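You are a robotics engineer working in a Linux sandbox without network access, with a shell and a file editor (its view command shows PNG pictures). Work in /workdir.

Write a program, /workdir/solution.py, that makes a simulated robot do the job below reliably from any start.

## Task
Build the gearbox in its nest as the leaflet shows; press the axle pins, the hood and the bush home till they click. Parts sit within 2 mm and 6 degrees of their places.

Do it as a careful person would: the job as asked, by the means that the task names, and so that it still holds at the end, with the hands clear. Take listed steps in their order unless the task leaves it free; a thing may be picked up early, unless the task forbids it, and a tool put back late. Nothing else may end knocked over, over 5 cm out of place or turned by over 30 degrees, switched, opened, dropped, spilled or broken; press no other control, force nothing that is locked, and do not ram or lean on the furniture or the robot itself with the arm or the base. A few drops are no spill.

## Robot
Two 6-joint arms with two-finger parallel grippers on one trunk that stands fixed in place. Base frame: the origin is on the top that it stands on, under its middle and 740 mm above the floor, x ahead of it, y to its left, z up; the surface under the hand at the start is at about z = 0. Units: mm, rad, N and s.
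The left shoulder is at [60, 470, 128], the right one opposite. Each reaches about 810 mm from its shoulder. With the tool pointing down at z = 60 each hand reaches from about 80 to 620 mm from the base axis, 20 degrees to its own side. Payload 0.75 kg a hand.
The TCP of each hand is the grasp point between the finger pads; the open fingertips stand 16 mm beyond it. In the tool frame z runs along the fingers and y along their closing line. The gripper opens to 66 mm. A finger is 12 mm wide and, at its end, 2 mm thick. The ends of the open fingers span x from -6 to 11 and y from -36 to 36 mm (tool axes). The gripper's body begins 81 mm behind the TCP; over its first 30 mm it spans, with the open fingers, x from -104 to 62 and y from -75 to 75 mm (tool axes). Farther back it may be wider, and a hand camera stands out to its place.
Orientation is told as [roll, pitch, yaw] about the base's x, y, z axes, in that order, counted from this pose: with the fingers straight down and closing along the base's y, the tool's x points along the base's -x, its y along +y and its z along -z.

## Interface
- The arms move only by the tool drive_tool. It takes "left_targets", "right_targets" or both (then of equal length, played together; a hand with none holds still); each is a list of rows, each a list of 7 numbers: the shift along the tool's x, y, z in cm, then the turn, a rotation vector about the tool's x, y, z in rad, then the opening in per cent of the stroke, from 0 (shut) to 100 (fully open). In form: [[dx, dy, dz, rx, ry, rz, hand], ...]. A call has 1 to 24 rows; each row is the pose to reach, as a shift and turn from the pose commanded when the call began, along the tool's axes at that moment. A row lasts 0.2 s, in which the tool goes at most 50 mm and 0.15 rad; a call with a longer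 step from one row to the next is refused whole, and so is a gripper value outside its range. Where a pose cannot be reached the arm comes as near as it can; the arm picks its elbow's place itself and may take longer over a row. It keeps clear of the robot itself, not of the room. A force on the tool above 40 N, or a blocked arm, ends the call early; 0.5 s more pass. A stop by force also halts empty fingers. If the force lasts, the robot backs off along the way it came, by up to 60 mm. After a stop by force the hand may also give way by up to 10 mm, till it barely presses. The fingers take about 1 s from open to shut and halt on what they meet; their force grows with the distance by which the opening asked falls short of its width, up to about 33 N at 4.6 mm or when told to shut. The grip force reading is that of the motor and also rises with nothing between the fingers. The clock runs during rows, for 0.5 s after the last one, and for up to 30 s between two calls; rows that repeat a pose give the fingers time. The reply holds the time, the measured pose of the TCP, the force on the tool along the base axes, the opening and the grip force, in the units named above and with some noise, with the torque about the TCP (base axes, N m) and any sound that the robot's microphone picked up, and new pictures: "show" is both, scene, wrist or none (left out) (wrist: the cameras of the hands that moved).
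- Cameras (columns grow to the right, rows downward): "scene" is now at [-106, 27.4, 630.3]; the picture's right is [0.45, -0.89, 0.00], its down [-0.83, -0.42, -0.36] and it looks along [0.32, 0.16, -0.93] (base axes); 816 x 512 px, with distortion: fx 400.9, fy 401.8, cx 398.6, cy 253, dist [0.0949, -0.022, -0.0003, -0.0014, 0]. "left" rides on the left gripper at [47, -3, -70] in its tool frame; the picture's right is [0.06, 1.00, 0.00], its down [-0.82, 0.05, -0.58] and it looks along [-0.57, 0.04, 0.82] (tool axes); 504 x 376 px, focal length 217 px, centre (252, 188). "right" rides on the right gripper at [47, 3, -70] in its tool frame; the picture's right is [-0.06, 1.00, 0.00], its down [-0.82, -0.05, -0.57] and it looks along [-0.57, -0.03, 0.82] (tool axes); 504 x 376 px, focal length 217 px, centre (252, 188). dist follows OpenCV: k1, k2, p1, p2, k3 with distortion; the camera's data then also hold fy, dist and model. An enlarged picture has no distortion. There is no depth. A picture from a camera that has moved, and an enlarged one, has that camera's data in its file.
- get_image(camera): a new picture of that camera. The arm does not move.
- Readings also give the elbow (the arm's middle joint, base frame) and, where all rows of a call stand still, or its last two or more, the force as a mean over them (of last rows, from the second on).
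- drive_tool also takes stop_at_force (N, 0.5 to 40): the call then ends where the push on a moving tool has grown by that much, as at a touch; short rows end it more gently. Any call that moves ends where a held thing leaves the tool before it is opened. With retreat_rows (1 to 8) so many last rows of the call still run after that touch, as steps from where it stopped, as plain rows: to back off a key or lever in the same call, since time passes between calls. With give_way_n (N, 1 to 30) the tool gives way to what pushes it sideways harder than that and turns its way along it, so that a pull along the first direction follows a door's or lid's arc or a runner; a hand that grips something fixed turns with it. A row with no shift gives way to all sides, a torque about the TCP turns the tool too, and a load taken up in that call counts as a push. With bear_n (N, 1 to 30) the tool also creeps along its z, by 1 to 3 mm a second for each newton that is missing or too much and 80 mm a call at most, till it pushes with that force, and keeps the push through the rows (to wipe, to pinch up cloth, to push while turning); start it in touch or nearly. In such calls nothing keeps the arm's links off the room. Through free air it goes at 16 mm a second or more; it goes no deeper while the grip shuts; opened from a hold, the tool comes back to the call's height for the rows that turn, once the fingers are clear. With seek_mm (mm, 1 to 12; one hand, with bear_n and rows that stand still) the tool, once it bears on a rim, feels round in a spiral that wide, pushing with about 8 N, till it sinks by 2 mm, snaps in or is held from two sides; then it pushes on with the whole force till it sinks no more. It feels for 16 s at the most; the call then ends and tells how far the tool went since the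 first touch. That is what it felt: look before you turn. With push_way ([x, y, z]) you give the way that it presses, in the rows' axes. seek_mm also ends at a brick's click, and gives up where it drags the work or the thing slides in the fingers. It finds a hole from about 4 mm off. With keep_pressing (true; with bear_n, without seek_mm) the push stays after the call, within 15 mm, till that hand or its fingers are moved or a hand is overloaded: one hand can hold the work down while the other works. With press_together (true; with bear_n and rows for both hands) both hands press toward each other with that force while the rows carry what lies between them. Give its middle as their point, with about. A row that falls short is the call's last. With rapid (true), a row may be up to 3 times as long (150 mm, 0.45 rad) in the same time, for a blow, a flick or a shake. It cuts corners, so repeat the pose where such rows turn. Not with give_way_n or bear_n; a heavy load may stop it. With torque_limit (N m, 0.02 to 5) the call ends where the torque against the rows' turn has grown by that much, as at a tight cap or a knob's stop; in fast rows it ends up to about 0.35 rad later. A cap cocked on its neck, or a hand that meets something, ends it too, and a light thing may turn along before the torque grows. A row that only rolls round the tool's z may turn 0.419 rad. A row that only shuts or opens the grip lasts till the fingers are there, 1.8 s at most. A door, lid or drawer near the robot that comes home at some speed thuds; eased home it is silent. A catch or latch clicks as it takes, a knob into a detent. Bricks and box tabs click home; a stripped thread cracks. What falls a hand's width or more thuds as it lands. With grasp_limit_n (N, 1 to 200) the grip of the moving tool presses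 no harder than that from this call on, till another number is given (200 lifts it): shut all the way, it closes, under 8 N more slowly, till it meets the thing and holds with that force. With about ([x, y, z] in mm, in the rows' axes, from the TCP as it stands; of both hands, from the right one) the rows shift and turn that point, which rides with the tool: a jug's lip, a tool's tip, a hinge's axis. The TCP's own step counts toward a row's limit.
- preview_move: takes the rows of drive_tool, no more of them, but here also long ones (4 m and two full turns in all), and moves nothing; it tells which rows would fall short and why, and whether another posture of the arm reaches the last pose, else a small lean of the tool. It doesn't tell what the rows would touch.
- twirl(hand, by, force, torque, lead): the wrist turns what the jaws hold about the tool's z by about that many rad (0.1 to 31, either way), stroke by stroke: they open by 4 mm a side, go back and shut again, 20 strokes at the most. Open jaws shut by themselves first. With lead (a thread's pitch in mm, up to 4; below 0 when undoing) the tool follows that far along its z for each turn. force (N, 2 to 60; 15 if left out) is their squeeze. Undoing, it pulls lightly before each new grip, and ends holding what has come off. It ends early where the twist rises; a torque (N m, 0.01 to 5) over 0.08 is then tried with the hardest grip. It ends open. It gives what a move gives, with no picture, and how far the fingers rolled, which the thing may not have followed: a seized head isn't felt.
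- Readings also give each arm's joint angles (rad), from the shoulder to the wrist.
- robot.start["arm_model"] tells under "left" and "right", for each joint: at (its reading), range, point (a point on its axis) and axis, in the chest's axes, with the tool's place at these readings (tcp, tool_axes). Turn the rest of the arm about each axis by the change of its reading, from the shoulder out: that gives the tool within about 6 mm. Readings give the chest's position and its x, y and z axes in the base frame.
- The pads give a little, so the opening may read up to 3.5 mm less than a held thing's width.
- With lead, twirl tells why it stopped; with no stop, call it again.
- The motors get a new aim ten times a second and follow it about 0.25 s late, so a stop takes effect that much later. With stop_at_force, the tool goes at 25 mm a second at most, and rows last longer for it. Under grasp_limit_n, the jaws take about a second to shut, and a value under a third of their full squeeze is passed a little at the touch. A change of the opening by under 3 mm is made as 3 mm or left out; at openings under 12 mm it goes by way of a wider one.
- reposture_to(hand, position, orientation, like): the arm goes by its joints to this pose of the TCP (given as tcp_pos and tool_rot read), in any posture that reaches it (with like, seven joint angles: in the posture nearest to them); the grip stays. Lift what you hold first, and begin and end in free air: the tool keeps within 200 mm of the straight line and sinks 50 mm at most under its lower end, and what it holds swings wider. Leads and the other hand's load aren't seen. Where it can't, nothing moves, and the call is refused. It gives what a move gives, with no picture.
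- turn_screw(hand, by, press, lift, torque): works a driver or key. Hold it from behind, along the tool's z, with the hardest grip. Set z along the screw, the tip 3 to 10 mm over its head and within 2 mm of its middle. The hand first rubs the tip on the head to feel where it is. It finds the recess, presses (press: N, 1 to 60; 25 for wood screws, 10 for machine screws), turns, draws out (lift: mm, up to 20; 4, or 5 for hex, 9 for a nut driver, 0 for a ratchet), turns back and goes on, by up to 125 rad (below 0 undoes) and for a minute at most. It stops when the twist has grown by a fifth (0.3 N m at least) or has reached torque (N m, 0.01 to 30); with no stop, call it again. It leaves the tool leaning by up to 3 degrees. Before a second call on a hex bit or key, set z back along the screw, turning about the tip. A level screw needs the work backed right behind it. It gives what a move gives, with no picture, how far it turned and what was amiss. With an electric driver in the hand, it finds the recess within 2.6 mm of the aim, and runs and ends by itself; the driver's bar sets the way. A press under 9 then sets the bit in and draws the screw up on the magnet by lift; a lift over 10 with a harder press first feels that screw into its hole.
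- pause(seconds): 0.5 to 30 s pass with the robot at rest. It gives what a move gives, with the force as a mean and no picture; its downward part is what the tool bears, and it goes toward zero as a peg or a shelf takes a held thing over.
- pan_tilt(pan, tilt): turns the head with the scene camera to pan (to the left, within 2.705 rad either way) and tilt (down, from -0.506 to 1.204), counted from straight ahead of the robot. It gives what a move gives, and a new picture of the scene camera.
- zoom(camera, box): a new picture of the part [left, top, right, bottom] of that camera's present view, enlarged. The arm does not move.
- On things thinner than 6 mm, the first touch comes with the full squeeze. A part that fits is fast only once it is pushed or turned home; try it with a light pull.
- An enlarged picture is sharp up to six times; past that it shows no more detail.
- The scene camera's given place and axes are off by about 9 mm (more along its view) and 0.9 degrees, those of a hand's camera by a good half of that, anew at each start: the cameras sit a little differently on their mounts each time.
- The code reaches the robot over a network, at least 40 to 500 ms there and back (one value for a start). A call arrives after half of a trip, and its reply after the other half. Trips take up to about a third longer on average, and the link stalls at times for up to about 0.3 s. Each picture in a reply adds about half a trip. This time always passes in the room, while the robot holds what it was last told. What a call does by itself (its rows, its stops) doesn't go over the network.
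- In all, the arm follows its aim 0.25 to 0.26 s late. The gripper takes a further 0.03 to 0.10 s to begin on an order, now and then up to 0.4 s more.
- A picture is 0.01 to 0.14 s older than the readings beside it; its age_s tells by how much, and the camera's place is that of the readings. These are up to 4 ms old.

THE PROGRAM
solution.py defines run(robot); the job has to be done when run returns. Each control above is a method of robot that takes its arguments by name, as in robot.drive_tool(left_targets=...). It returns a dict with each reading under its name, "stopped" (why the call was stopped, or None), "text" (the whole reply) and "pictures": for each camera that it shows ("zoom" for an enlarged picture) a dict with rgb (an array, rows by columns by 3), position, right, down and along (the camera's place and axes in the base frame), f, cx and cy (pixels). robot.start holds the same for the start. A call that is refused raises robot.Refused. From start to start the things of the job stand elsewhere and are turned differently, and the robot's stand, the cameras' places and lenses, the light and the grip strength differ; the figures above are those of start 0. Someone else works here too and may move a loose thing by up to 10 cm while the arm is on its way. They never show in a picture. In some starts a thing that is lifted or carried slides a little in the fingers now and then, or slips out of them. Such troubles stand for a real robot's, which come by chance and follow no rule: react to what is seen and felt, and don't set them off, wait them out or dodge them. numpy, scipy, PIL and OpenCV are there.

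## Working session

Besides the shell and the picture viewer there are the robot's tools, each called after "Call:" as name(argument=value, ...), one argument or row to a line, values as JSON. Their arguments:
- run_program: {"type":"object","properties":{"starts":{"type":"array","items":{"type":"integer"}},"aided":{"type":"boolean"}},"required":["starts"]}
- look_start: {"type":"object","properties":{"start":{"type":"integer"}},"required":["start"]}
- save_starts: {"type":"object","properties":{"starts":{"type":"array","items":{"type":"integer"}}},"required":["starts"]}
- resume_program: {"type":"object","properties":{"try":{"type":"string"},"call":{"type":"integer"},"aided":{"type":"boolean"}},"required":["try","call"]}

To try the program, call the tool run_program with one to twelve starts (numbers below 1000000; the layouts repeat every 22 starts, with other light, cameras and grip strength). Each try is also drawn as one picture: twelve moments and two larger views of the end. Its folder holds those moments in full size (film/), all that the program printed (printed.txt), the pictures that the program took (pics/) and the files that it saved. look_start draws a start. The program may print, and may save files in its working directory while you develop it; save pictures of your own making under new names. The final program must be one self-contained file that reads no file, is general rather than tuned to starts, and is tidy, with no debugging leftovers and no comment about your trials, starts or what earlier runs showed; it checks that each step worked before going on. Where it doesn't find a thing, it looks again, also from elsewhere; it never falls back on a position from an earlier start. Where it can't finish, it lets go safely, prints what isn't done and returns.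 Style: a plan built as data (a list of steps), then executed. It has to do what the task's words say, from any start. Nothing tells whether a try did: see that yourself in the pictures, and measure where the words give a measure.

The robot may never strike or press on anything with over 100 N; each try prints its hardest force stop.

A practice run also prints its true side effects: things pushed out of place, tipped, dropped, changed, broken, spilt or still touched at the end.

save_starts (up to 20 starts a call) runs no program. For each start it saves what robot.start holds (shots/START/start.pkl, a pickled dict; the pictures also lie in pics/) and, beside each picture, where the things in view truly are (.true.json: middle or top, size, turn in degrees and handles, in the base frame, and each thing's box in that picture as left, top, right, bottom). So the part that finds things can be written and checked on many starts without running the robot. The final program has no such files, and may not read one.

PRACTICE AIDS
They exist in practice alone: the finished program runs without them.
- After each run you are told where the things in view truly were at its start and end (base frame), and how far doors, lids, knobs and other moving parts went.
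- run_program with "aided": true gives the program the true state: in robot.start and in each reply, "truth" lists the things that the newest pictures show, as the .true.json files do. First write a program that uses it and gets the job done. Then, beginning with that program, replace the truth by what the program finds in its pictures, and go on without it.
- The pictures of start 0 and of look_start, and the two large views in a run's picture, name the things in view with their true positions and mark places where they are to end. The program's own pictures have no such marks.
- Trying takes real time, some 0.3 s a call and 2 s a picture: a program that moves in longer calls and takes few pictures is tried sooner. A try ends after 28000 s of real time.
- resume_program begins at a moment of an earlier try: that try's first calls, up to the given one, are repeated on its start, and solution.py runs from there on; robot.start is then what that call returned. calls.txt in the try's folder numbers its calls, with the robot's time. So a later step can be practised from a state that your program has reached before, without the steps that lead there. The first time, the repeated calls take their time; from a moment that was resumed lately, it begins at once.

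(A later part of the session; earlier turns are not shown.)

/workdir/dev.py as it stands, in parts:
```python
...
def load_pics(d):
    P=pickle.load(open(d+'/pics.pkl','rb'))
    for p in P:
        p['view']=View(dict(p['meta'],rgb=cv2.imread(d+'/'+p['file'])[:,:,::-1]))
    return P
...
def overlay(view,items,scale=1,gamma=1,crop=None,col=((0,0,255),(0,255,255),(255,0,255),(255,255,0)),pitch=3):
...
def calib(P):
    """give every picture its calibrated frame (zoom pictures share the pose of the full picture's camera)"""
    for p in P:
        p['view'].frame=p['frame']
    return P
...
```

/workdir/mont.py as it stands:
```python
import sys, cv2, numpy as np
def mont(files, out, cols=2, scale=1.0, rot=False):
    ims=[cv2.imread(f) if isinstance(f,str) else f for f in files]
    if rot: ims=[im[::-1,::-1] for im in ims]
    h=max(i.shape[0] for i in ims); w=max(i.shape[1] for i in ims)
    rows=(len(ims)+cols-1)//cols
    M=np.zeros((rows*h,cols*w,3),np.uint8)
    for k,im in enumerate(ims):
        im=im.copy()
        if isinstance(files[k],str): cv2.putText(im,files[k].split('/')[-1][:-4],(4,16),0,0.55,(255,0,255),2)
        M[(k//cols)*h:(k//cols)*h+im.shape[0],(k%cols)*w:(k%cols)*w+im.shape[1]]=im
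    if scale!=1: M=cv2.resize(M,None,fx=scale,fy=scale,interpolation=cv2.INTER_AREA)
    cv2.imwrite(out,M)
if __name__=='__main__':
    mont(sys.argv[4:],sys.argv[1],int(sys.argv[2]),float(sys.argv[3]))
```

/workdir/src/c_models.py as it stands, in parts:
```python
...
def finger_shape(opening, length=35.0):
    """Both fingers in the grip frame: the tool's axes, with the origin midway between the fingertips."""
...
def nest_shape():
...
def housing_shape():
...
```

```bash
cd /workdir && cat src/b_fit.py src/c_models.py
```

```text
# ---------------------------------------------------------------- fitting shapes to pictures


def edge_points(shape, where, view, pitch=5.0, others=(), most=500):
    """Points along the shape's edges that the view should show: (edge, share along it)."""
    eye = carry(inv(where), view.frame[:3, 3])
    sight = unit(eye - (shape.a + shape.b) / 2)
    f1, f2 = (sight * shape.n1).sum(1) > 0.02, (sight * shape.n2).sum(1) > 0.02
    edges = np.flatnonzero((f1 ^ f2) | (shape.sharp & f1 & f2))
    (pa, da), (pb, db) = view.project(carry(where, shape.a[edges])), view.project(carry(where, shape.b[edges]))
    size = np.array([view.width, view.height])
    shown = (np.minimum(da, db) > 5) & (np.maximum(pa, pb) > 0).all(1) & (np.minimum(pa, pb) < size).all(1)
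    edges, lengths = edges[shown], np.minimum(np.linalg.norm(pa - pb, axis=1)[shown], 3000.0)
    if len(edges) == 0:
        return edges, np.zeros(0)
    ends = np.cumsum(lengths)
    marks = np.arange(pitch / 2, ends[-1], pitch)
    k = np.searchsorted(ends, marks)
    edge, share = edges[k], 1 - (ends[k] - marks) / lengths[k]
    points = shape.a[edge] + share[:, None] * (shape.b[edge] - shape.a[edge])
    keep = np.flatnonzero(view.inside(view.project(carry(where, points))[0]))
    keep = keep[np.linspace(0, len(keep) - 1, min(len(keep), 2 * most)).astype(int)]
    keep = keep[view.clear(carry(where, points[keep]), [(shape, where)] + list(others))]
    keep = keep[np.linspace(0, len(keep) - 1, min(len(keep), most)).astype(int)]
    return edge[keep], share[keep]


class Probe:
    """Brightness and colour steps found across the expected edges of a shape in one view."""

    def __init__(self, shape, where, view, reach, others=(), pitch=4.0, most=500):
        self.view = view
        self.edge, self.share = edge_points(shape, where, view, pitch, others, most)
        self.count = len(self.edge)
        if self.count == 0:
            return
        run = shape.b[self.edge] - shape.a[self.edge]
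        self.points = shape.a[self.edge] + self.share[:, None] * run
        self.pixels = view.project(carry(where, self.points))[0]
        along = unit(view.project(carry(where, self.points + 0.05 * unit(run)))[0] - self.pixels)
        self.across = np.c_[-along[:, 1], along[:, 0]]
        step = max(1.0, reach / 16)
        offsets = np.arange(-int(reach / step) - 4, int(reach / step) + 5) * step
        side = np.arange(-2, 3) * (1.5 if view.f > 600 else 1.0) * step
        grid = (self.pixels[:, None, None] + offsets[None, :, None, None] * self.across[:, None, None]
                + side[None, None, :, None] * along[:, None, None])
        profile = view.sample(grid, 0 if step < 1.5 else round(step * 0.6, 1)).mean(2)
        slope = (profile[:, 3:-1] - profile[:, 1:-3]) * 0.3 + (profile[:, 4:] - profile[:, :-4]) * 0.1
        slope = np.sqrt(np.square(slope).mean(2))
        level = cv2.blur(profile.mean(2), (5, 1))[:, 2:-2]
        left, mid, right = slope[:, :-2], slope[:, 1:-1], slope[:, 2:]
        floor = 0.5 + 0.012 * level[:, 1:-1] + 1.5 * np.percentile(slope, 25)
        weight = np.where((mid > left) & (mid >= right), 1 / (1 + (floor / np.maximum(mid, 1e-6)) ** 3), 0)
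        offset = offsets[3:-3] + step * 0.5 * (left - right) / np.minimum(left - 2 * mid + right, -1e-6)
        best = np.argsort(-weight, 1)[:, :8]
        self.weight, self.offset = np.take_along_axis(weight, best, 1), np.take_along_axis(offset, best, 1)
        self.offset[self.weight == 0] = 1e3

    def match(self, where, sigma):
        """Weights, misses in pixels and their derivatives by a nudge of the pose."""
        view = self.view
        points = carry(where, self.points)
        pixels, depth = view.project(points)
        miss = self.offset - ((pixels - self.pixels) * self.across).sum(1)[:, None]
        like = self.weight * np.exp(-0.5 * np.square(miss / sigma))
        total = like.sum(1)
        mean = (like * miss).sum(1) / np.maximum(total, 1e-9)
        centred = (pixels + 0.5 - [view.cx, view.cy]) / view.f
        by_point = np.c_[self.across, -(self.across * centred).sum(1)] * (view.f / np.maximum(depth, 5))[:, None]
        by_point = by_point @ view.frame[:3, :3].T
        return total / (total + 0.15), mean, np.c_[by_point, np.cross(points - where[:3, 3], by_point)], like.max(1)


class Fit:
    def __init__(self, where, score=0.0, count=0, info=None):
        self.pose, self.score, self.count = where, score, count
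        self.info = np.zeros((6, 6)) if info is None else info


def refine(shape, start, views, prior, reach=3.0, others=(), anchor=None, most=500):
    """The pose near start that best lays the shape's edges on the views; reach is how far off they may be, in mm."""
    where, anchor = start, start if anchor is None else anchor
    scales = [v.f / max(norm(carry(start, shape.middle) - v.frame[:3, 3]), 40.0) for v in views]
    finest = [1.0 if v.f > 600 else 0.7 for v in views]
    width, fit = reach / 2, Fit(start)
    while True:
        last = all(width * s <= 1.3 * f for s, f in zip(scales, finest))
        probes = [Probe(shape, where, v, max(3 * width * s, 4), others, most=most) for v, s in zip(views, scales)]
        if sum(p.count for p in probes) < 8:
            return Fit(where)
        for shrink in (1.0, 1.0, 0.8, 0.8, 0.6, 0.6, 0.5):
            info, push, score = np.zeros((6, 6)), np.zeros(6), 0.0
            for probe, scale, fine in zip(probes, scales, finest):
                if probe.count:
                    sigma = max(width * scale * shrink, fine)
                    weight, miss, jac, best = probe.match(where, sigma)
                    weight = weight / sigma ** 2 / max(2.0, probe.count / 60)
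                    info += jac.T @ (jac * weight[:, None])
                    push += jac.T @ (weight * miss)
                    score += best.sum()
            where = nudged(where, np.linalg.solve(info + prior, push + prior @ gap(anchor, where)))
        count = sum(p.count for p in probes)
        fit = Fit(where, score / count, count, info)
        if last:
            return fit
        width *= 0.42


def edge_maps(view, slack):
    """For eight directions, how near each pixel is to an edge of that direction; with the maps' scale."""
    key = ("edges", round(slack))
    if key not in view.memo:
        scale = min(1.0, 3.0 / max(key[1], 1))
        image = cv2.resize(view.rgb.astype(np.float32), None, fx=max(scale, 0.5), fy=max(scale, 0.5), interpolation=cv2.INTER_AREA)
        image = cv2.GaussianBlur(image, (0, 0), 0.9)
        gx, gy = cv2.Sobel(image, cv2.CV_32F, 1, 0, scale=0.125), cv2.Sobel(image, cv2.CV_32F, 0, 1, scale=0.125)
        xx, yy, xy = (gx * gx).mean(2), (gy * gy).mean(2), (gx * gy).mean(2)
        size, angle = np.sqrt(xx + yy), 0.5 * np.arctan2(2 * xy, xx - yy)
        floor = 0.6 + 0.025 * image.mean(2) + 2 * np.percentile(size, 25)
        strength = size ** 2 / (size ** 2 + floor ** 2)
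        wide = max(1, round(key[1] * max(scale, 0.5)))
        kernel = cv2.getStructuringElement(cv2.MORPH_ELLIPSE, (2 * wide - 1, 2 * wide - 1))
        maps = [cv2.dilate(strength * np.cos(angle - k * math.pi / 8) ** 16, kernel) for k in range(8)]
        maps = np.array([cv2.GaussianBlur(m, (0, 0), 0.6 * wide) for m in maps])
        maps -= 0.5 * maps.mean(0)
        view.memo[key] = (np.pad(maps, ((0, 0), (1, 1), (1, 1))), max(scale, 0.5))
    return view.memo[key]


def sweep(shape, starts, shifts, view, slack, keep=3):
    """The best few of all the poses in starts, each moved by each of the shifts; slack in pixels."""
    maps, scale = edge_maps(view, slack)
    found = []
    for start in starts:
        edge, share = edge_points(shape, start, view, most=160)
        if len(edge) < 8:
            continue
        run = (shape.b[edge] - shape.a[edge]) @ start[:3, :3].T
        points = carry(start, shape.a[edge]) + share[:, None] * run
        along = view.project(points + 0.05 * unit(run))[0] - view.project(points)[0]
        way = np.round(np.arctan2(along[:, 0], -along[:, 1]) * 8 / math.pi).astype(int) % 8
        pixels = (view.project(points[None] + shifts[:, None])[0] + 0.5) * scale + 1
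        u = np.clip(pixels[..., 0], 0, maps.shape[2] - 1).astype(int)
        v = np.clip(pixels[..., 1], 0, maps.shape[1] - 1).astype(int)
        score = maps[way, v, u].mean(1)
        for _ in range(keep):
            k = int(np.argmax(score))
            found.append((float(score[k]), nudged(start, np.r_[shifts[k], 0, 0, 0])))
            score[np.abs(pixels[:, ::20] - pixels[k, ::20]).max((1, 2)) < 2.5 * slack * scale] = -1
    found.sort(key=lambda item: -item[0])
    return [where for _, where in found[:keep]]


def lattice(axes, reaches, steps):
    """Shifts along the given axes, out to each reach in the given steps."""
    ticks = [np.arange(-round(r / s), round(r / s) + 1) * s for r, s in zip(reaches, steps)]
    return np.stack(np.meshgrid(*ticks), -1).reshape(-1, len(ticks)) @ np.asarray(axes, float)


def sight_axes(view, point):
    """Two axes across the line of sight to a point, and one along it."""
    along = unit(point - view.frame[:3, 3])
    right = unit(np.cross(view.frame[:3, 1], along))
    return np.array([right, np.cross(along, right), along])


# ---------------------------------------------------------------- the things of the job

BLACK, GREY, WHITE, BLUE = (35, 35, 38), (150, 150, 155), (225, 225, 218), (45, 90, 165)
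YELLOW, RED, BRASS, GREEN = (215, 185, 45), (170, 35, 35), (135, 90, 25), (15, 75, 35)
NAVY, STEEL = (25, 65, 125), (105, 115, 115)

# Places in the housing: x from the motor's end to the output, z from its underside.
FLOOR = 2.5
AXLES = [(-15.1, 8.0, 5.5), (2.3, -2.0, 10.5), (20.9, 8.0, 15.5)]
OUTPUT = (43.15, -1.0, 20.5)
POCKET = (-43.9, -8.8)
STUDS = [(-33.1, 14.7, 7.5), (-55.2, 14.7, 7.5)]
NEST_FLOOR, RIM, HOOD_HEIGHT = 8.0, 9.5, 20.3


def finger_shape(opening, length=35.0):
    """Both fingers in the grip frame: the tool's axes, with the origin midway between the fingertips."""
    shape = Shape()
    inner = opening / 2 - 0.1
    tip = np.array([(5, inner + 1.6, 0), (-5, inner + 1.6, 0), (-5, inner, 0), (5, inner, 0)])
    root = tip + length * np.array([(0.19, 0.46, -1), (-0.343, 0.46, -1), (-0.343, 0.095, -1), (0.19, 0.104, -1)])
    for side in (1, -1):
        shape.loft([((o * [1, side, 1])[::side], None) for o in (root, tip)], BLACK, mute=(0,), crease=0.9)
    return shape.done()


def wall(shape, corners, section, colour):
    """A wall along corners (x, y, outward x, outward y) with a section of (outward, z) points."""
    levels = [(np.array([(x + d * nx, y + d * ny, z) for d, z in section]), None) for x, y, nx, ny in corners]
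    shape.loft(levels, colour, crease=0.9, mute=range(1, len(corners) - 1))


def nest_shape():
    shape = Shape()
    plate = oblong(183.4, 92.8, 5, 0, -5)
    shape.loft([(plate, 0), (plate, NEST_FLOOR)], GREY)
    section = [(0, NEST_FLOOR), (0, 12), (1.9, 13.9), (6.1, 13.9), (8, 12), (8, NEST_FLOOR)]
    for s in (1, -1):
        corners = [(14, -29.4, 0, -1), (66.4, -29.4, 1, -1), (66.4, 29.4, 1, 1), (14, 29.4, 0, 1)]
        wall(shape, s * np.array(corners), section, BLUE)
    return shape.decal(oblong(70, 10, 0, 0, -44.4), NEST_FLOOR + 0.2, YELLOW).done()


def housing_shape():
    shape = Shape()
    rim = [(0, 0), (0, RIM), (2.85, RIM), (2.85, 11.5), (4.5, 11.5), (4.5, FLOOR)]
    shape.loft([(oblong(132 - 2 * d, 57.8 - 2 * d, max(5 - d, 0.8), steps=3), z) for d, z in rim], BLACK)
    x, y, z = OUTPUT
    shape.lathe([(5.9, FLOOR), (5.9, z - 0.3)], BLACK, x, y, ends=(False, True))
    shape.lathe([(2.97, z - 0.3), (2.97, 26.5), (1.85, 28.9)], STEEL, x, y, ends=(False, True), soft=(1,))
    for x, y, z in AXLES:
        shape.lathe([(3.92, FLOOR), (3.92, z), (2.12, z - 0.5), (2.12, FLOOR)], BLACK, x, y, ends=(False, True), mute=(3,))
    for x, y, z in STUDS:
        shape.lathe([(2.85, FLOOR), (2.85, z), (1.2, z), (1.2, 12.6)], BLACK, x, y, ends=(False, True), sides=16)
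    corners = [(13.7, -5, 1, 0), (13.7, -10.5, 1, -1), (-13.7, -10.5, -1, -1), (-13.7, 10.5, -1, 1), (13.7, 10.5, 1, 1), (13.7, 5, 1, 0)]
    wall(shape, np.array(corners) + [*POCKET, 0, 0], [(1.45, FLOOR), (1.45, 8.1), (0, 7.3), (0, FLOOR)], BLACK)
    half = [(-0.15, -1), (-0.55, 0.5), (-0.55, -1), (-1, -1), (-1, 1), (-0.32, 1)]
    letter = np.array(half[::-1] + [(-u, v) for u, v in half] + [(0, -0.35)])
    return shape.decal(letter * [4.5, 4.4] + [-44.2, -8.65], FLOOR, WHITE).done()


def pin_shape():
    return Shape().lathe([(1.1, 0), (2, 2), (2, 22), (1.1, 24)], STEEL, sides=16, soft=(1, 2)).done()


def rack_shape():
    shape = Shape()
    outline = oblong(94.3, 20.1, 2.2, steps=2)
    shape.loft([(outline, 0), (outline, 7.8)], WHITE)
    for x in (-35, 0, 35):
        shape.decal(circle(2.26, x, 0, 16), 7.8, BLACK)
    return shape.done()


def wheel(teeth, colour):
    a = (np.arange(teeth)[:, None] + np.array([-0.31, -0.13, 0.13, 0.31])) * 2 * math.pi / teeth
    r = teeth / 2 + np.array([-1.17, 1, 1, -1.17])
    outline = np.c_[(r * np.cos(a)).ravel(), (r * np.sin(a)).ravel()]
    return Shape().loft([(outline, 0), (outline, 3.8)], colour, crease=-1)


def gear_shape(teeth, colour):
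    return wheel(teeth, colour).lathe([(6.6, 3.8), (6.6, 9.8)], colour, edges=False, sides=12).decal(circle(2.24), 9.8, BLACK).done()


def output_gear_shape():
    shape = wheel(36, BRASS).lathe([(7, 3.8), (7, 19), (6.1, 19.9)], BRASS, ends=(False, True))
    return shape.decal(circle(3), 19.9, BLACK).done()


def motor_shape():
    """The origin is under the middle of the can with its cap, and x runs along the worm."""
    shape = Shape()
    shape.loft([(oblong(22 - 2 * d, 20 - 2 * d, 2.2 - d, 2, steps=2), z) for d, z in ((0, 0), (0, 13.1), (2, 15.2))], GREY)
    shape.loft([(oblong(3.9 - 2 * d, 19.9 - 2 * d, 0, -10.9), z) for d, z in ((0, 0), (0, 13.7), (1.44, 15.1))], NAVY)
    shaft = pose((0, 0, 6.9), np.array([[0, 0, 1], [1, 0, 0], [0, 1, 0.0]]))
    shape.lathe([(0.9, 13), (0.9, 21.4)], STEEL, place=shaft, sides=10, ends=(False, False), mute=(0, 1))
    shape.lathe([(2.9, 21.4), (2.9, 29.4)], BRASS, place=shaft, sides=14)
    return shape.decal(oblong(15, 9, 0, 2.05), 15.45, WHITE).done()


def driver_shape():
    shape = Shape()
    board, plug = oblong(30, 16, 1, steps=2), oblong(12.1, 12.1, 0.7, steps=1)
    shape.loft([(board, 0), (board, 1.4)], GREEN).loft([(plug, 1.4), (plug, 12.6)], WHITE, ends=(False, True))
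    for x in (-11.05, 11.05):
        shape.decal(circle(2, x, 0, 12), 1.4, GREEN)
    return shape.decal(oblong(8.9, 3.9), 12.7, BLACK).done()


def hood_shape():
    shape = Shape()
    sides = ((0, 0), (0, HOOD_HEIGHT - 1), (0.7, HOOD_HEIGHT - 0.3))
    shape.loft([(oblong(132 - 2 * d, 58 - 2 * d, 4.8 - d, steps=3), z) for d, z in sides], GREY, soft=(2,))
    shape.decal(oblong(54.3, 26.1, 0, -18), HOOD_HEIGHT + 0.3, WHITE)
    return shape.decal(circle(9.18, *OUTPUT[:2]), HOOD_HEIGHT - 0.3, BLACK).done()


def bush_shape():
    profile = [(9, 0), (9, 2.5), (12.5, 2.5), (12.5, 10.2), (11.7, 11), (8.1, 11), (7.3, 10.2), (7.3, 1.7)]
    return Shape().lathe(profile, BLUE, ends=(False, False), mute=(0, 1), soft=(4, 5)).done()
```

```bash
cd /workdir && cat src/d_arm.py src/e_hand.py
```

```text
# ---------------------------------------------------------------- the arms

STROKE = 66.0
TCP_TO_TIP = pose((2.5, 0, 16))
JOINTS = [0, 1, 3, 4, 5, 6]
JOINT_SETS = [np.flatnonzero([(n >> j) & 1 for j in range(6)]) for n in range(1, 64)]
PLAY = np.array([3.4, 22.0, 9.0, 2.4, 4.2, 2.2]) * 1e-3
SAG = np.array([0.0, -7.0, 0.0, 8.0, 0.0, -4.0]) * 1e-3
JITTER = np.array([1.0, 1.5, 1.8, 2.2, 3.0, 3.0]) * 1e-3
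STIFFNESS = np.array([55.0, 90.0, 120.0, 78.0, 37.0, 10.0]) * 1e3


class Setback(Exception):
    """A step did not work out; it may be tried again."""


class Chain:
    """Kinematics of one arm, from the joint angles to the grip frame."""

    def __init__(self, model, chest):
        self.rest = np.array(model["at"])[JOINTS]
        self.range = np.array(model["range"])[JOINTS]
        self.points = np.array(model["point"])[JOINTS] + chest
        self.axes = unit(np.array(model["axis"])[JOINTS])
        tool = Rotation.from_matrix(np.array(model["tool_axes"]).T).as_matrix()
        self.end = pose(np.array(model["tcp"]) + chest, tool) @ TCP_TO_TIP

    def forward(self, q):
        rot, shift = np.eye(3), np.zeros(3)
        axes, points = np.zeros((6, 3)), np.zeros((6, 3))
        for j in range(6):
            axes[j], points[j] = rot @ self.axes[j], rot @ self.points[j] + shift
            rot = rot @ turn(self.axes[j] * (q[j] - self.rest[j]))
            shift = points[j] - rot @ self.points[j]
        end = pose(shift, rot) @ self.end
        return end, np.vstack([np.cross(axes, end[:3, 3] - points).T, axes.T])

    def solve(self, target, q):
        """Joint angles near q for a pose, or None."""
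        scale = np.array([1, 1, 1, 200, 200, 200.0])
        for _ in range(25):
            end, jac = self.forward(q)
            miss = gap(target, end) * scale
            if np.abs(miss).max() < 0.005:
                return q
            jac = jac * scale[:, None]
            step = np.linalg.solve(jac.T @ jac + np.eye(6) * 4, jac.T @ miss)
            q = q + step * min(1.0, 0.4 / np.abs(step).max())
        return None


class Arm:
    """One arm, steered in joint space against the play that friction gives each joint."""

    def __init__(self, robot, side):
        self.robot, self.side = robot, side
        self.chain = Chain(robot.start["arm_model"][side], np.array(robot.start["chest position"]))
        self.offsets = np.zeros(6)
        self.jaws = 100.0
        self.take(robot.start)
        self.aim = self.q.copy()
        self.play = PLAY.copy()
        self.doubt = np.tile(np.diag([0.01 ** 2, 0.002 ** 2]), (6, 1, 1))

    def take(self, reply):
        self.reply = reply
        tool = Rotation.from_euler("xyz", reply[self.side + "_tool_rot"]).as_matrix() @ TOOL_DOWN
        self.q = np.array(reply[self.side + "_joint angles"])[JOINTS]
        self.sense(pose(reply[self.side + "_tcp_pos"], tool) @ TCP_TO_TIP)
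        self.opening = float(reply[self.side + "_opening"])
        self.force = np.array(reply[self.side + "_wrist_force"], float)

    def sense(self, read):
        self.read = read
        solved = self.chain.solve(read, self.q)
        self.q = self.q if solved is None else solved

    @property
    def grip(self):
        """Where the grip frame truly is, as far as the calibration tells."""
        return self.chain.forward(self.q + self.offsets)[0]

    def angles_along(self, poses, q=None):
        """Readings that put the grip at each pose in turn."""
        q, out = (self.q if q is None else q) + self.offsets, []
        for target in poses:
            q = self.chain.solve(target, q)
            if q is None or np.any(q - self.offsets < self.chain.range[:, 0]) or np.any(q - self.offsets > self.chain.range[:, 1]):
                raise Setback("the %s hand cannot reach there" % self.side)
            out.append(q - self.offsets)
        return out

    def rows_for(self, aims):
        back = inv(self.chain.forward(self.aim)[0] @ inv(TCP_TO_TIP))
        tools = [back @ self.chain.forward(q)[0] @ inv(TCP_TO_TIP) for q in aims]
        return {self.side + "_targets": [[float(v) for v in np.r_[t[:3, 3] / 10, turn_of(t[:3, :3]), self.jaws]] for t in tools]}

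    def send(self, aims, **options):
        """Plays joint aims as rows; returns whether all of them ran."""
        fine, last = [], self.aim
        for aim in aims:
            step = gap(self.chain.forward(aim)[0], self.chain.forward(last)[0])
            parts = int(max(norm(step[:3]) / 44, norm(step[3:]) / 0.14)) + 1
            fine += [last + (aim - last) * k / parts for k in range(1, parts + 1)]
            last = aim
        for first in range(0, len(fine), 24):
            batch = fine[first:first + 24]
            reply = self.robot.drive_tool(**self.rows_for(batch), **options)
            self.take(reply)
            self.doubt[:, 0, 0] += np.square(0.01 * np.abs(batch[-1] - self.aim).max() + 0.0004)
            self.aim = batch[-1]
            if reply["stopped"] or "out of reach" in reply["text"]:
                self.aim = self.q + SAG
                self.doubt[:] = np.diag([0.012 ** 2, 0.002 ** 2])
                return False
        return True

    def leading(self, path):
        """Aims that lead the joints along a path of readings, each ahead of it by the joint's play."""
        aims, side, mark = [], np.zeros(6), self.q.copy()
        for q in path:
            moved = np.abs(q - mark) > 0.0003
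            side = np.where(moved, np.sign(q - mark), side)
            mark = np.where(moved, q, mark)
            aims.append(q + SAG + self.play * side)
        return aims, side

    def follow(self, path, free=True, **options):
        """Runs along a path and comes to rest; a move through free air also teaches the joints' sag and play."""
        aims, side = self.leading(path)
        before = self.q
        if not self.send(aims + aims[-1:] + [path[-1] + SAG], **options):
            return False
        for j in range(6 if free else 0):
            way = side[j] or np.sign(self.q[j] - before[j]) * (abs(self.q[j] - before[j]) > 0.005)
            if way:
                seen = np.array([1.0, way])
                gain = self.doubt[j] @ seen / (seen @ self.doubt[j] @ seen + JITTER[j] ** 2)
                surprise = np.clip(path[-1][j] - self.q[j] + self.play[j] * (side[j] - way), -0.03, 0.03)
                self.aim[j] -= gain[0] * surprise
                self.play[j] = np.clip(self.play[j] + gain[1] * surprise, 0.4 * PLAY[j], 2.0 * PLAY[j])
                self.doubt[j] -= np.outer(gain, seen @ self.doubt[j])
                self.doubt[j] += np.diag([0.0003 ** 2, 0.0001 ** 2])
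        return True

    def path_to(self, target, pace=30.0):
        start = self.grip
        step = gap(target, start)
        parts = int(max(norm(step[:3]) / pace, norm(step[3:]) / 0.12)) + 1
        return self.angles_along([nudged(start, step * k / parts) for k in range(1, parts + 1)])

    def line(self, target, pace=30.0, **options):
        """A straight move of the grip; pace in mm a row."""
        return self.follow(self.path_to(target, pace), **options)

    def trim(self, target, within, point):
        """One correction toward a pose by as few joints as will do."""
        end, jac = self.chain.forward(self.q + self.offsets)
        jac[:3] += np.cross(jac[3:].T, end[:3, :3] @ point).T
        scale = 1 / np.array(within)[[0, 0, 1, 2, 2, 3]]
        miss, jac = gap(target @ pose(point), end @ pose(point)) * scale, jac * scale[:, None]
        jolt = np.square(jac * JITTER).sum(0)
        best, least = None, np.inf
        for joints in JOINT_SETS:
            step = np.linalg.lstsq(jac[:, joints], miss, rcond=None)[0]
            cost = np.square(miss - jac[:, joints] @ step).sum() + 0.5 * jolt[joints].sum()
            if cost < least:
                best, least = (joints, step), cost
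        q = self.q.copy()
        q[best[0]] += 0.85 * best[1]
        return self.follow([q])

    def near(self, target, within, point):
        miss = gap(target @ pose(point), self.grip @ pose(point))
        return all(np.array([norm(miss[:2]), abs(miss[2]), norm(miss[3:5]), abs(miss[5])]) < within)

    def settle(self, target, within=(0.6, 1.2, 0.02, 0.02), point=np.zeros(3), tries=8):
        """Trims till a point that rides with the grip is within (across, upward, tilt, yaw) of its place."""
        for _ in range(tries):
            if self.near(target, within, point) or not self.trim(target, within, point):
                break
        return self.near(target, within, point)

    def press(self, target, force, rows=4, hold=2, pace=2.0, **options):
        """Goes to a pose and adds the joint deflections that push along the tool with a force; leaves the push on."""
        path = self.path_to(target, pace)
        end, jac = self.chain.forward(path[-1] + self.offsets)
        bend = jac[:3].T @ (force * end[:3, 2]) / STIFFNESS
        aims, side = self.leading(path)
        side = np.where(np.abs(bend) > self.play / 2, np.sign(bend), side)
        last = path[-1] + SAG + self.play * side + bend
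        aims += [aims[-1] + (last - aims[-1]) * k / rows for k in range(1, rows + 1)]
        return self.send(aims + aims[-1:] * hold, **options)

    def relax(self):
        return self.send([self.q + SAG])

    def set_jaws(self, opening, **options):
        self.jaws = float(np.clip(100 * opening / STROKE, 0, 100))
        self.send([self.aim], **options)


# ---------------------------------------------------------------- hands with their cameras

OFFSET_SPREAD = np.array([0.03, 0.02, 0.02, 0.06, 0.04, 0.04])


def downward(place, yaw):
    """The grip's pose with the fingers straight down and its camera looking along yaw."""
    return pose(place, turn((0, 0, yaw)) @ TOOL_DOWN)


def raised(t, height):
    return pose(t[:3, 3] + height * UP, t[:3, :3])


def in_axes(t, *sigmas):
    """Information of errors that are independent along and about the axes of a pose."""
    rot = np.kron(np.eye(2), t[:3, :3])
    return rot @ spread(*sigmas) @ rot.T


def best_of(fits):
    return max(fits, key=lambda fit: fit.score, default=Fit(np.eye(4)))


class Hand(Arm):
    def __init__(self, robot, side):
        super().__init__(robot, side)
        self.load = None
        self.sightings = []
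        view = View(robot.start["pictures"][side])
        self.nominal = self.mount = inv(self.read) @ view.read
        view.frame = self.mount
        fingers, home = finger_shape(self.opening), np.eye(4)
        guesses = sweep(fingers, [home], lattice(np.eye(3), (19.5, 19.5, 19.5), (1.5, 1.5, 1.5)), view, 3)
        fit = best_of(refine(fingers, g, [view], spread(9, 9, 9, 0.01, 0.01, 0.01), anchor=home) for g in guesses)
        self.mount = inv(fit.pose) @ self.mount
        self.whole = view

    def look(self, point=None, span=None):
        """A picture from the hand: all of it, or enlarged to show span mm round a point."""
        if point is None:
            view = View(self.robot.get_image(camera=self.side)["pictures"][self.side])
        else:
            whole = self.whole
            whole.frame = self.grip @ self.mount
            pixel, depth = whole.project(point)
            size = np.array([whole.width, whole.height])
            box = np.round(size * np.clip(span * whole.f / depth / whole.height, 1 / 6, 1))
            corner = np.round(np.clip(pixel - box / 2, 0, size - box))
            view = View(self.robot.zoom(camera=self.side, box=[int(v) for v in np.r_[corner, corner + box]])["pictures"]["zoom"])
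        self.sense(view.read @ inv(self.nominal))
        view.grip, view.q = self.grip, self.q
        view.frame = view.grip @ self.mount
        view.covers = [(finger_shape(self.opening + 0.6, 70), view.grip)]
        return view


def calibrate(hands, nest):
    """Fits each arm's joint offsets, and the nest's pose, to all sightings of the nest."""

    def misses(x):
        where = flat_pose(*x[12:])
        out = [x[:12] / np.tile(OFFSET_SPREAD, 2), gap(where, nest)[[0, 1, 2, 5]] / [12, 12, 1.5, 0.05]]
        for hand, offsets in zip(hands, (x[:6], x[6:12])):
            for q, seen in hand.sightings:
                out.append(gap(hand.chain.forward(q + offsets)[0] @ seen, where) / [0.5, 0.5, 0.5, 0.008, 0.008, 0.004])
        return np.concatenate(out)

    start = np.r_[hands[0].offsets, hands[1].offsets, nest[:3, 3], yaw_of(nest)]
    x = least_squares(misses, start, loss="soft_l1", f_scale=2.0, x_scale="jac").x
    hands[0].offsets, hands[1].offsets = x[:6], x[6:12]
    return flat_pose(*x[12:])
```

```bash
cd /workdir && cat exp/devlog.py exp/e6.py dev.py; cat runs/014_start3/out.txt | head -80
```

```text
import pickle, time
LOG=[];PICS=[];FITS=[]
def strip(r):
    return {k:v for k,v in r.items() if k not in('pictures','truth','arm_model')}
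_out=open('out.txt','w')
def say(*a):
    print(*[np.round(x,2) if isinstance(x,(np.ndarray,float)) else x for x in a],file=_out,flush=True)
np.set_printoptions(suppress=True,linewidth=200)
DEG=np.array([1,1,1,57.3,57.3,57.3])
_view_init=View.__init__
def _vi(s,picture):
    _view_init(s,picture); s.n=len(PICS); cv2.imwrite(f'p{s.n:03d}.png',picture['rgb'][:,:,::-1])
    PICS.append(dict(file=f'p{s.n:03d}.png',meta={a:b for a,b in picture.items() if a!='rgb'},v=s,log=len(LOG)))
View.__init__=_vi
class Spy:
    def __init__(s,robot): s.robot=robot; s.start=robot.start; s.Refused=robot.Refused; s.n=0
    def __getattr__(s,name):
        f=getattr(s.robot,name)
        def call(**k):
            r=f(**k); s.n+=1; LOG.append(dict(call=name,args=k,r=strip(r)))
            if r.get('stopped') or r.get('sound') or 'out of reach' in r['text'] or 'click' in r['text']: say('   !',s.n,name,r.get('stopped'),[l for l in r['text'].split('\n') if not any(l.startswith(p) for p in('left_','right_','chest','head','clock'))])
            return r
        return call
def mark(tag,views,items):
    FITS.append(dict(tag=tag,views=[(v.n,v.frame.copy()) for v in views],items=[(n,T.copy()) for n,T in items]))
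def save():
    for p in PICS:
        v=p.pop('v',None)
        if v is not None: p.update(frame=v.frame,grip=getattr(v,'grip',None),q=getattr(v,'q',None))
    pickle.dump(LOG,open('log.pkl','wb')); pickle.dump(PICS,open('pics.pkl','wb')); pickle.dump(FITS,open('fits.pkl','wb'))
SH=dict(nest=nest_shape(),housing=housing_shape(),pin=pin_shape(),rack=rack_shape())
def spot(hand,name,guess,reach,span,tilt=0.02,yaws=(0,),dz=(0,),zoom=True):
    shape=SH[name]; view=hand.look(); views=[view]
    scale=view.f/norm(guess[:3,3]-view.frame[:3,3])
    prior=spread(20,20,8,tilt,tilt,0.1)
    if reach>3:
        slack=max(2,min(5,reach*scale/8)); st=slack/scale*0.6
        c=sweep(shape,[nudged(guess,np.r_[0,0,z,0,0,a]) for a in yaws for z in dz],lattice(np.eye(3)[:2],(reach,reach),(st,st)),view,slack,4)
        fit=best_of(refine(shape,T,views,prior,max(2,2*slack/scale)) for T in c)
    else: fit=refine(shape,guess,views,prior,reach)
    if zoom:
        views.append(hand.look(carry(fit.pose,shape.middle),span))
        fit=refine(shape,fit.pose,views,prior,1.5)
    say('spot',name,fit.score,fit.count,gap(fit.pose,guess)*DEG); mark('spot',views,[(name,fit.pose)])
    return fit,views
def survey(hands,nest):
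    guess=nest
    for hand in hands:
        s=1 if hand.side=='right' else -1
        for k,(x,y,z,a) in enumerate([(0,0,95,0),(10,-30,60,0),(40,-20,65,0.9),(-20,0,75,-0.5),(0,40,50,0.2)]):
            hand.line(downward(nest[:3,3]+[x,s*y,z],s*(np.pi/2+a)))
            fit,views=spot(hand,'nest',nest,35 if k==0 else 10,110,0.08 if k==0 else 0.03,np.arange(-2,3)*0.04 if k==0 else (0,),(-12,0,12) if k==0 else (0,))
            hand.sightings.append((views[-1].q,inv(views[-1].grip)@fit.pose))
            nest=calibrate(hands,guess); say(hand.side,hand.offsets*1e3,nest[:3,3],np.degrees(yaw_of(nest)))
        hand.line(downward((300,-s*300,200),s*0.6))
    for hand in hands:
        for q,seen in hand.sightings: say('res',gap(hand.chain.forward(q+hand.offsets)[0]@seen,nest)*DEG)
    return nest
def run(robot):
  robot=Spy(robot)
  try:
    R,L=Hand(robot,'right'),Hand(robot,'left')
    L.line(downward((300,300,200),-0.6))
    nest=survey([R,L],flat_pose(128,15,0,np.pi/2))
    pickle.dump(dict(nest=nest,R=(R.offsets,R.mount,R.nominal,R.play),L=(L.offsets,L.mount,L.nominal,L.play)),open('cal.pkl','wb'))
    truth={t['name']:t for t in robot.start['truth']}
    t=truth['gear housing']; H=flat_pose(*t['centre'][:2],t['foot_top_z'][0],np.radians(t['yaw']))
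    G=downward((0,0,2.5),0)
    R.line(raised(H@G,90)); R.line(raised(H@G,55))
    H=spot(R,'housing',H,15,90)[0].pose
    R.line(raised(H@G,20)); H=spot(R,'housing',H,3,80)[0].pose
    say(R.settle(raised(H@G,18),(1,2,.02,.02)),gap(raised(H@G,18),R.grip)*DEG)
    R.line(H@G,pace=8); say(gap(H@G,R.grip)*DEG); say(R.settle(H@G,(1.2,1,.02,.02)),gap(H@G,R.grip)*DEG)
    H=spot(R,'housing',H,2,80)[0].pose
    R.set_jaws(0); say('shut',R.opening,R.reply['right_finger_force'],gap(H@G,R.grip)*DEG)
    held=inv(R.grip)@H
    R.line(raised(R.grip,60),pace=15); say('up',R.opening)
    held2=inv(R.grip)@spot(R,'housing',R.grip@held,3,80,0.06)[0].pose; say('held',gap(held2,held)*DEG)
    held=held2
    seat=raised(nest,NEST_FLOOR)
    R.line(raised(seat@inv(held),55)); R.line(raised(seat@inv(held),12),pace=15)
    for k in range(2):
        say(R.settle(raised(seat@inv(held),9),(0.6,1.5,.02,.01)),gap(raised(seat@inv(held),9),R.grip)*DEG)
        fit,views=spot(R,'housing',R.grip@held,3,80,0.06); held=inv(views[-1].grip)@fit.pose
        nf=refine(SH['nest'],nest,views,spread(2,2,1,.005,.005,.01),2,others=[(SH['housing'],fit.pose)]); mark('nest',views,[('nest',nf.pose),('housing',fit.pose)])
        say('nest',nf.score,gap(nf.pose,nest)*DEG); seat=raised(nf.pose,NEST_FLOOR)
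    say(R.settle(raised(seat@inv(held),8),(0.6,1.5,.02,.01)))
    R.press(seat@inv(held),3); say('pressed',gap(R.grip@held,seat)*DEG,R.force)
    R.relax(); say('relaxed',gap(R.grip@held,seat)*DEG,R.force)
    R.set_jaws(66); R.line(raised(R.grip,45))
    H=spot(R,'housing',seat,3,80)[0].pose
    R.line(downward((300,-300,200),0.6))
  finally: save()
import sys, glob, pickle, json, os, time
sys.path.insert(0,'/workdir/exp')
for _f in sorted(glob.glob('/workdir/src/*.py')):
    exec(compile(open(_f).read(),_f,'exec'))
from mont import mont
from plot import plot
np.set_printoptions(suppress=True,precision=2,linewidth=170)
def load_pics(d):
    P=pickle.load(open(d+'/pics.pkl','rb'))
    for p in P:
        p['view']=View(dict(p['meta'],rgb=cv2.imread(d+'/'+p['file'])[:,:,::-1]))
    return P
def load_pic(f):
    m=json.load(open(f[:-4]+'.json')); return View(dict(m,rgb=cv2.imread(f)[:,:,::-1]))
def overlay(view,items,scale=1,gamma=1,crop=None,col=((0,0,255),(0,255,255),(255,0,255),(255,255,0)),pitch=3):
    im=view.rgb[:,:,::-1]
    if gamma!=1: im=(255*(im/255.)**gamma).astype(np.uint8)
    im=cv2.resize(im,None,fx=scale,fy=scale,interpolation=cv2.INTER_CUBIC)
    for k,(sh,T) in enumerate(items):
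        e,s=edge_points(sh,T,view,pitch/scale*2,[i for j,i in enumerate(items) if j!=k],most=3000)
        if len(e)==0: continue
        px=view.project(carry(T,sh.a[e]+s[:,None]*(sh.b[e]-sh.a[e])))[0]
        for p in (px+0.5)*scale-0.5: cv2.circle(im,(int(round(p[0]*16)),int(round(p[1]*16))),10,col[k%len(col)],-1,cv2.LINE_AA,4)
    if crop: im=im[int(crop[1]*scale):int(crop[3]*scale),int(crop[0]*scale):int(crop[2]*scale)]
    return im
def grid(view,crop,scale=4,gamma=1,step=20):
    im=view.rgb[crop[1]:crop[3],crop[0]:crop[2],::-1]
    if gamma!=1: im=(255*(im/255.)**gamma).astype(np.uint8)
    im=cv2.resize(im,None,fx=scale,fy=scale,interpolation=cv2.INTER_CUBIC)
    for u in range((crop[0]//step+1)*step,crop[2],step):
        x=int((u-crop[0]+.5)*scale); cv2.line(im,(x,0),(x,8),(0,0,255)); cv2.putText(im,str(u),(x-12,20),0,0.4,(0,0,255))
    for u in range((crop[1]//step+1)*step,crop[3],step):
        x=int((u-crop[1]+.5)*scale); cv2.line(im,(0,x),(8,x),(0,0,255)); cv2.putText(im,str(u),(10,x+4),0,0.4,(0,0,255))
    return im
def bundle(build,par,free,obs,rounds=(3,2,1.2,0.8,0.8),verbose=True,others=lambda o:()):
    """obs: list of dict(views=[..], T=pose). Fits shape parameters and every pose."""
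    par=dict(par)
    for sig in rounds:
        cache={}
        def get(kw):
            key=tuple(sorted(kw.items()))
            if key not in cache:
                sh=build(**par,**kw); ds=[]
                for k in free:
                    q=dict(par); q[k]+=1e-3; s2=build(**q,**kw); ds.append(((s2.a-sh.a)/1e-3,(s2.b-sh.b)/1e-3))
                cache[key]=sh,ds
            return cache[key]
        n=len(free); H=np.eye(n)*0.5; g=np.zeros(n); keep=[]; sc=[]
        for o in obs:
            Hp=spread(50,50,50,.3,.3,.3); gp=np.zeros(6)
            if 'prior' in o: Hp=o['prior'].copy(); gp=Hp@gap(o['T0'],o['T'])
            B=np.zeros((6,n)); tot=0;cnt=0
            for v in o['views']:
                sh,ds=get(getattr(v,'kw',{}))
                s=sig*(2 if v.f>600 and sig>1 else 1.3 if v.f>600 else 1)
                pr=Probe(sh,o['T'],v,max(4,3*s),others(o),pitch=3,most=1200)
                if not pr.count: continue
                w,m,J,b=pr.match(o['T'],s); w=w/s**2; tot+=b.sum();cnt+=pr.count
                bp=J[:,:3]@o['T'][:3,:3]
                Js=np.array([((da[pr.edge]*(1-pr.share[:,None])+db[pr.edge]*pr.share[:,None])*bp).sum(1) for da,db in ds]).T.reshape(len(w),n)
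                Hp+=J.T@(J*w[:,None]); gp+=J.T@(w*m); B+=J.T@(Js*w[:,None]); H+=Js.T@(Js*w[:,None]); g+=Js.T@(w*m)
            Hi=np.linalg.inv(Hp); H-=B.T@Hi@B; g-=B.T@Hi@gp; keep.append((Hi,gp,B)); sc.append(tot/max(cnt,1)); o['score']=sc[-1]
        d=np.linalg.solve(H,g) if n else np.zeros(0)
        for k,x in zip(free,d): par[k]+=x
        for o,(Hi,gp,B) in zip(obs,keep): o['T']=nudged(o['T'],Hi@(gp-B@d))
    if verbose: print('score',np.round(np.mean(sc),3),' '.join(f'{k}={par[k]:.2f}({s:.2f})' for k,s in zip(free,np.sqrt(np.diag(np.linalg.inv(H))))))
    return par

def tool_of(r,side): return pose(r[side+'_tcp_pos'],Rotation.from_euler('xyz',r[side+'_tool_rot']).as_matrix()@TOOL_DOWN)

def calib(P):
    """give every picture its calibrated frame (zoom pictures share the pose of the full picture's camera)"""
    for p in P:
        p['view'].frame=p['frame']
    return P
def tri(P,T,*obs):
    A=np.zeros((3,3));b=np.zeros(3)
    for i,u,v in obs:
        V=P[i]['view']; d=unit(V.rays(np.array([u,v],float))); M=np.eye(3)-np.outer(d,d); A+=M; b+=M@V.frame[:3,3]
    x=np.linalg.solve(A,b)
    return carry(inv(T),x), [round(norm(P[i]['view'].project(x)[0]-[u,v]),1) for i,u,v in obs]
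def lev(P,T,i,z,*uv):
    V=P[i]['view']; f=V.frame; V.frame=inv(T)@f; out=V.on_level(np.array(uv,float),z); V.frame=f; return out
spot nest 0.63 1000 [ 8.12  2.62  1.73 -0.95 -1.22  1.34]
right [ -0.87   1.53   2.53  23.54 -15.91   7.05] [130.01  22.19   0.1 ] 90.64
spot nest 0.65 1000 [-0.66  0.   -0.28 -0.16 -0.36  0.1 ]
right [ -1.42   1.52   2.46  27.92 -17.27  14.6 ] [128.92  22.78   0.04] 90.17
spot nest 0.64 1000 [-0.74 -0.5  -0.24 -0.38 -0.02  0.02]
right [ -0.71   2.25   1.18  29.07 -19.18  23.15] [128.32  23.74   0.02] 89.71
spot nest 0.71 1000 [ 0.39 -0.11  0.29  0.12  0.14 -0.02]
right [ -0.43   4.25  -1.57  28.8  -18.54  23.62] [128.45  24.27  -0.08] 89.7
spot nest 0.7 1000 [-1.06  0.31 -0.9   0.64  0.06  0.07]
right [ -1.95   3.81  -2.77  29.05 -13.63  14.44] [128.77  23.3    0.32] 90.15
spot nest 0.64 1000 [-18.71  -9.81   3.81  -2.8    6.66   2.7 ]
left [  27.02    9.79   -2.66 -123.15   21.78    6.39] [132.09  23.27   0.24] 89.79
spot nest 0.65 1000 [-0.33  0.16  0.15 -0.28 -0.01 -0.05]
left [  29.54   10.91   -4.25 -122.48   24.89   12.1 ] [130.69  23.46   0.25] 89.97
spot nest 0.71 1000 [-0.5   0.18 -0.13  0.07 -0.1  -0.03]
left [  28.92   11.17   -4.73 -121.14   24.69   11.7 ] [130.49  23.3    0.25] 90.0
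spot nest 0.73 1000 [ 0.48  0.11  0.13 -0.24 -0.17 -0.01]
left [  29.25   12.3    -6.29 -120.4    25.99   12.22] [130.3   23.18   0.21] 90.02
spot nest 0.67 1000 [ 0.19 -0.14 -0.87 -0.12 -0.21  0.03]
left [  30.57   10.48   -4.63 -120.     27.13   14.98] [129.53  23.71   0.42] 90.12
res [ 0.25 -0.09  0.24  0.01  0.3  -0.04]
res [ 0.1   0.22  0.05 -0.04 -0.08  0.01]
res [-0.47 -0.43 -0.08 -0.38  0.04  0.01]
res [ 0.51  0.02  0.38 -0.04  0.15 -0.03]
res [-0.41  0.22 -0.63  0.47  0.09  0.05]
res [ 0.13  0.    0.05 -0.07  0.3   0.04]
res [-0.03 -0.04  0.18 -0.09  0.2  -0.01]
res [-0.47 -0.05  0.09  0.12  0.05 -0.03]
res [ 0.3   0.27  0.22 -0.14 -0.1  -0.02]
res [ 0.04 -0.13 -0.61 -0.07 -0.18  0.02]
spot housing 0.49 1000 [ 1.77  2.48  0.46  0.2  -0.39  0.19]
spot housing 0.52 1000 [-0.15 -0.02  0.03  0.19  0.47  0.05]
True [ 0.09  0.32 -0.32 -0.15  0.14  0.13]
[ 0.57  1.07 -0.16 -0.06  0.12  0.1 ]
True [-0.24 -0.04 -0.09 -0.4  -0.02 -0.01]
spot housing 0.54 1000 [-0.36 -0.16  0.06 -0.13 -0.36  0.06]
shut 57.2 33.0 [-0.1  -0.29 -0.23 -0.53 -0.38  0.05]
up 57.2
spot housing 0.55 1000 [-0.34  0.32 -0.11  0.25  0.22 -0.  ]
held [ 0.41  0.21  0.12 -0.18  0.28  0.  ]
True [ 0.19  0.17  0.6   0.22 -0.11  0.09]
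spot housing 0.51 1000 [-0.18 -0.18  0.16  0.12  0.04 -0.04]
nest 0.6 [-0.04  0.44  0.02 -0.28  0.38 -0.02]
True [ 0.36  0.03  0.18 -0.37  0.2   0.23]
spot housing 0.5 1000 [-0.37 -0.26  0.31 -0.08 -0.1   0.04]
nest 0.59 [-0.12  0.06 -0.16 -0.31  0.18  0.04]
True
pressed [-0.29  0.12 -0.11  0.17  0.23  0.19] [ 1.1  8.1 16.4]
relaxed [-0.23  0.11  0.2   0.11  0.35  0.07] [-1.3 -7.2 -4. ]
spot housing 0.47 1000 [-0.51 -0.69  0.42  0.39  2.24  0.15]
```

View /workdir/start0/pics/000_scene.png

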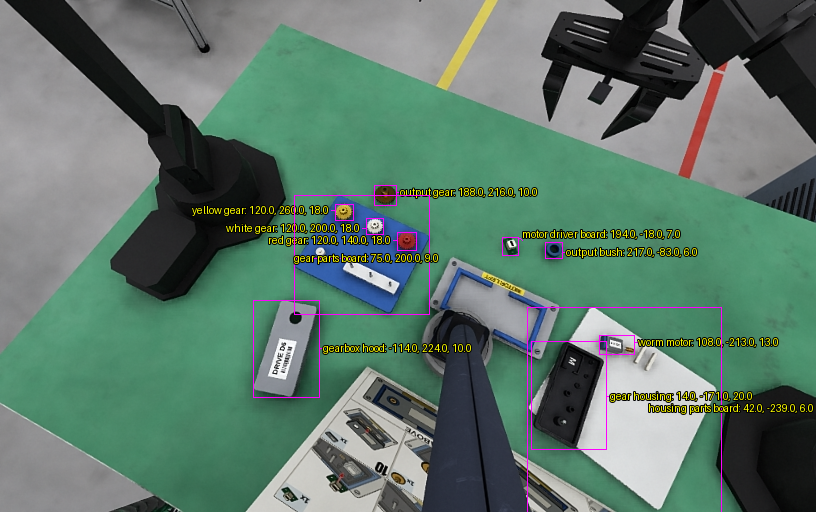

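```bash
cd /workdir && ls runs runs/014_start3 | head -80; tail -5 runs/014_start3/calls.txt | cut -c1-200; ls shots/3 shots/3/pics; cat mont.py exp/mont.py 2>/dev/null | head -30
```

```text
runs:
002_start1
004_start3
005_start3
006_start3
007_start3
008_start3
009_start3
010_start3
011_start3
012_start3
013_start3
014_start3

runs/014_start3:
cal.pkl
calls.txt
film
film.png
fits.pkl
log.pkl
out.txt
p000.png
p001.png
p002.png
p003.png
p004.png
p005.png
p006.png
p007.png
p008.png
p009.png
p010.png
p011.png
p012.png
p013.png
p014.png
p015.png
p016.png
p017.png
p018.png
p019.png
p020.png
p021.png
p022.png
p023.png
p024.png
p025.png
p026.png
p027.png
p028.png
p029.png
p030.png
p031.png
p032.png
p033.png
p034.png
p035.png
pics
pics.pkl
printed.txt
solution.py
66 88.6 s drive_tool
67 90.1 s drive_tool
68 90.2 s get_image
69 90.5 s zoom
70 94.6 s drive_tool
shots/3:
pics
start.pkl

shots/3/pics:
000_left.json
000_left.png
000_left.true.json
000_right.json
000_right.png
000_right.true.json
000_scene.json
000_scene.png
000_scene.true.json
import sys, cv2, numpy as np
def mont(files, out, cols=2, scale=1.0, rot=False):
    ims=[cv2.imread(f) if isinstance(f,str) else f for f in files]
    if rot: ims=[im[::-1,::-1] for im in ims]
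    h=max(i.shape[0] for i in ims); w=max(i.shape[1] for i in ims)
    rows=(len(ims)+cols-1)//cols
    M=np.zeros((rows*h,cols*w,3),np.uint8)
    for k,im in enumerate(ims):
        im=im.copy()
        if isinstance(files[k],str): cv2.putText(im,files[k].split('/')[-1][:-4],(4,16),0,0.55,(255,0,255),2)
        M[(k//cols)*h:(k//cols)*h+im.shape[0],(k%cols)*w:(k%cols)*w+im.shape[1]]=im
    if scale!=1: M=cv2.resize(M,None,fx=scale,fy=scale,interpolation=cv2.INTER_AREA)
    cv2.imwrite(out,M)
if __name__=='__main__':
    mont(sys.argv[4:],sys.argv[1],int(sys.argv[2]),float(sys.argv[3]))
```

```bash
cd /workdir && cat > /tmp/a.py <<'E'
from dev import *
P=calib(load_pics('runs/014_start3')); F=pickle.load(open('runs/014_start3/fits.pkl','rb'))
cal=pickle.load(open('runs/014_start3/cal.pkl','rb'))
H=housing_shape(); N=nest_shape()
v=[P[34]['view'],P[35]['view']]
for x,p in zip(v,(P[34],P[35])): x.covers=[(finger_shape(66,70),p['grip'])]
T=F[-1]['items'][0][1]
a=overlay(v[1],[(H,T)],scale=1,gamma=0.55); b=overlay(v[0],[(H,T),(N,cal['nest'])],scale=2,gamma=0.6)
print(a.shape,b.shape)
mont([a,b],'v/a.png',1)
E
./r /tmp/a.py
```

```text
(376, 504, 3) (752, 1008, 3)
```

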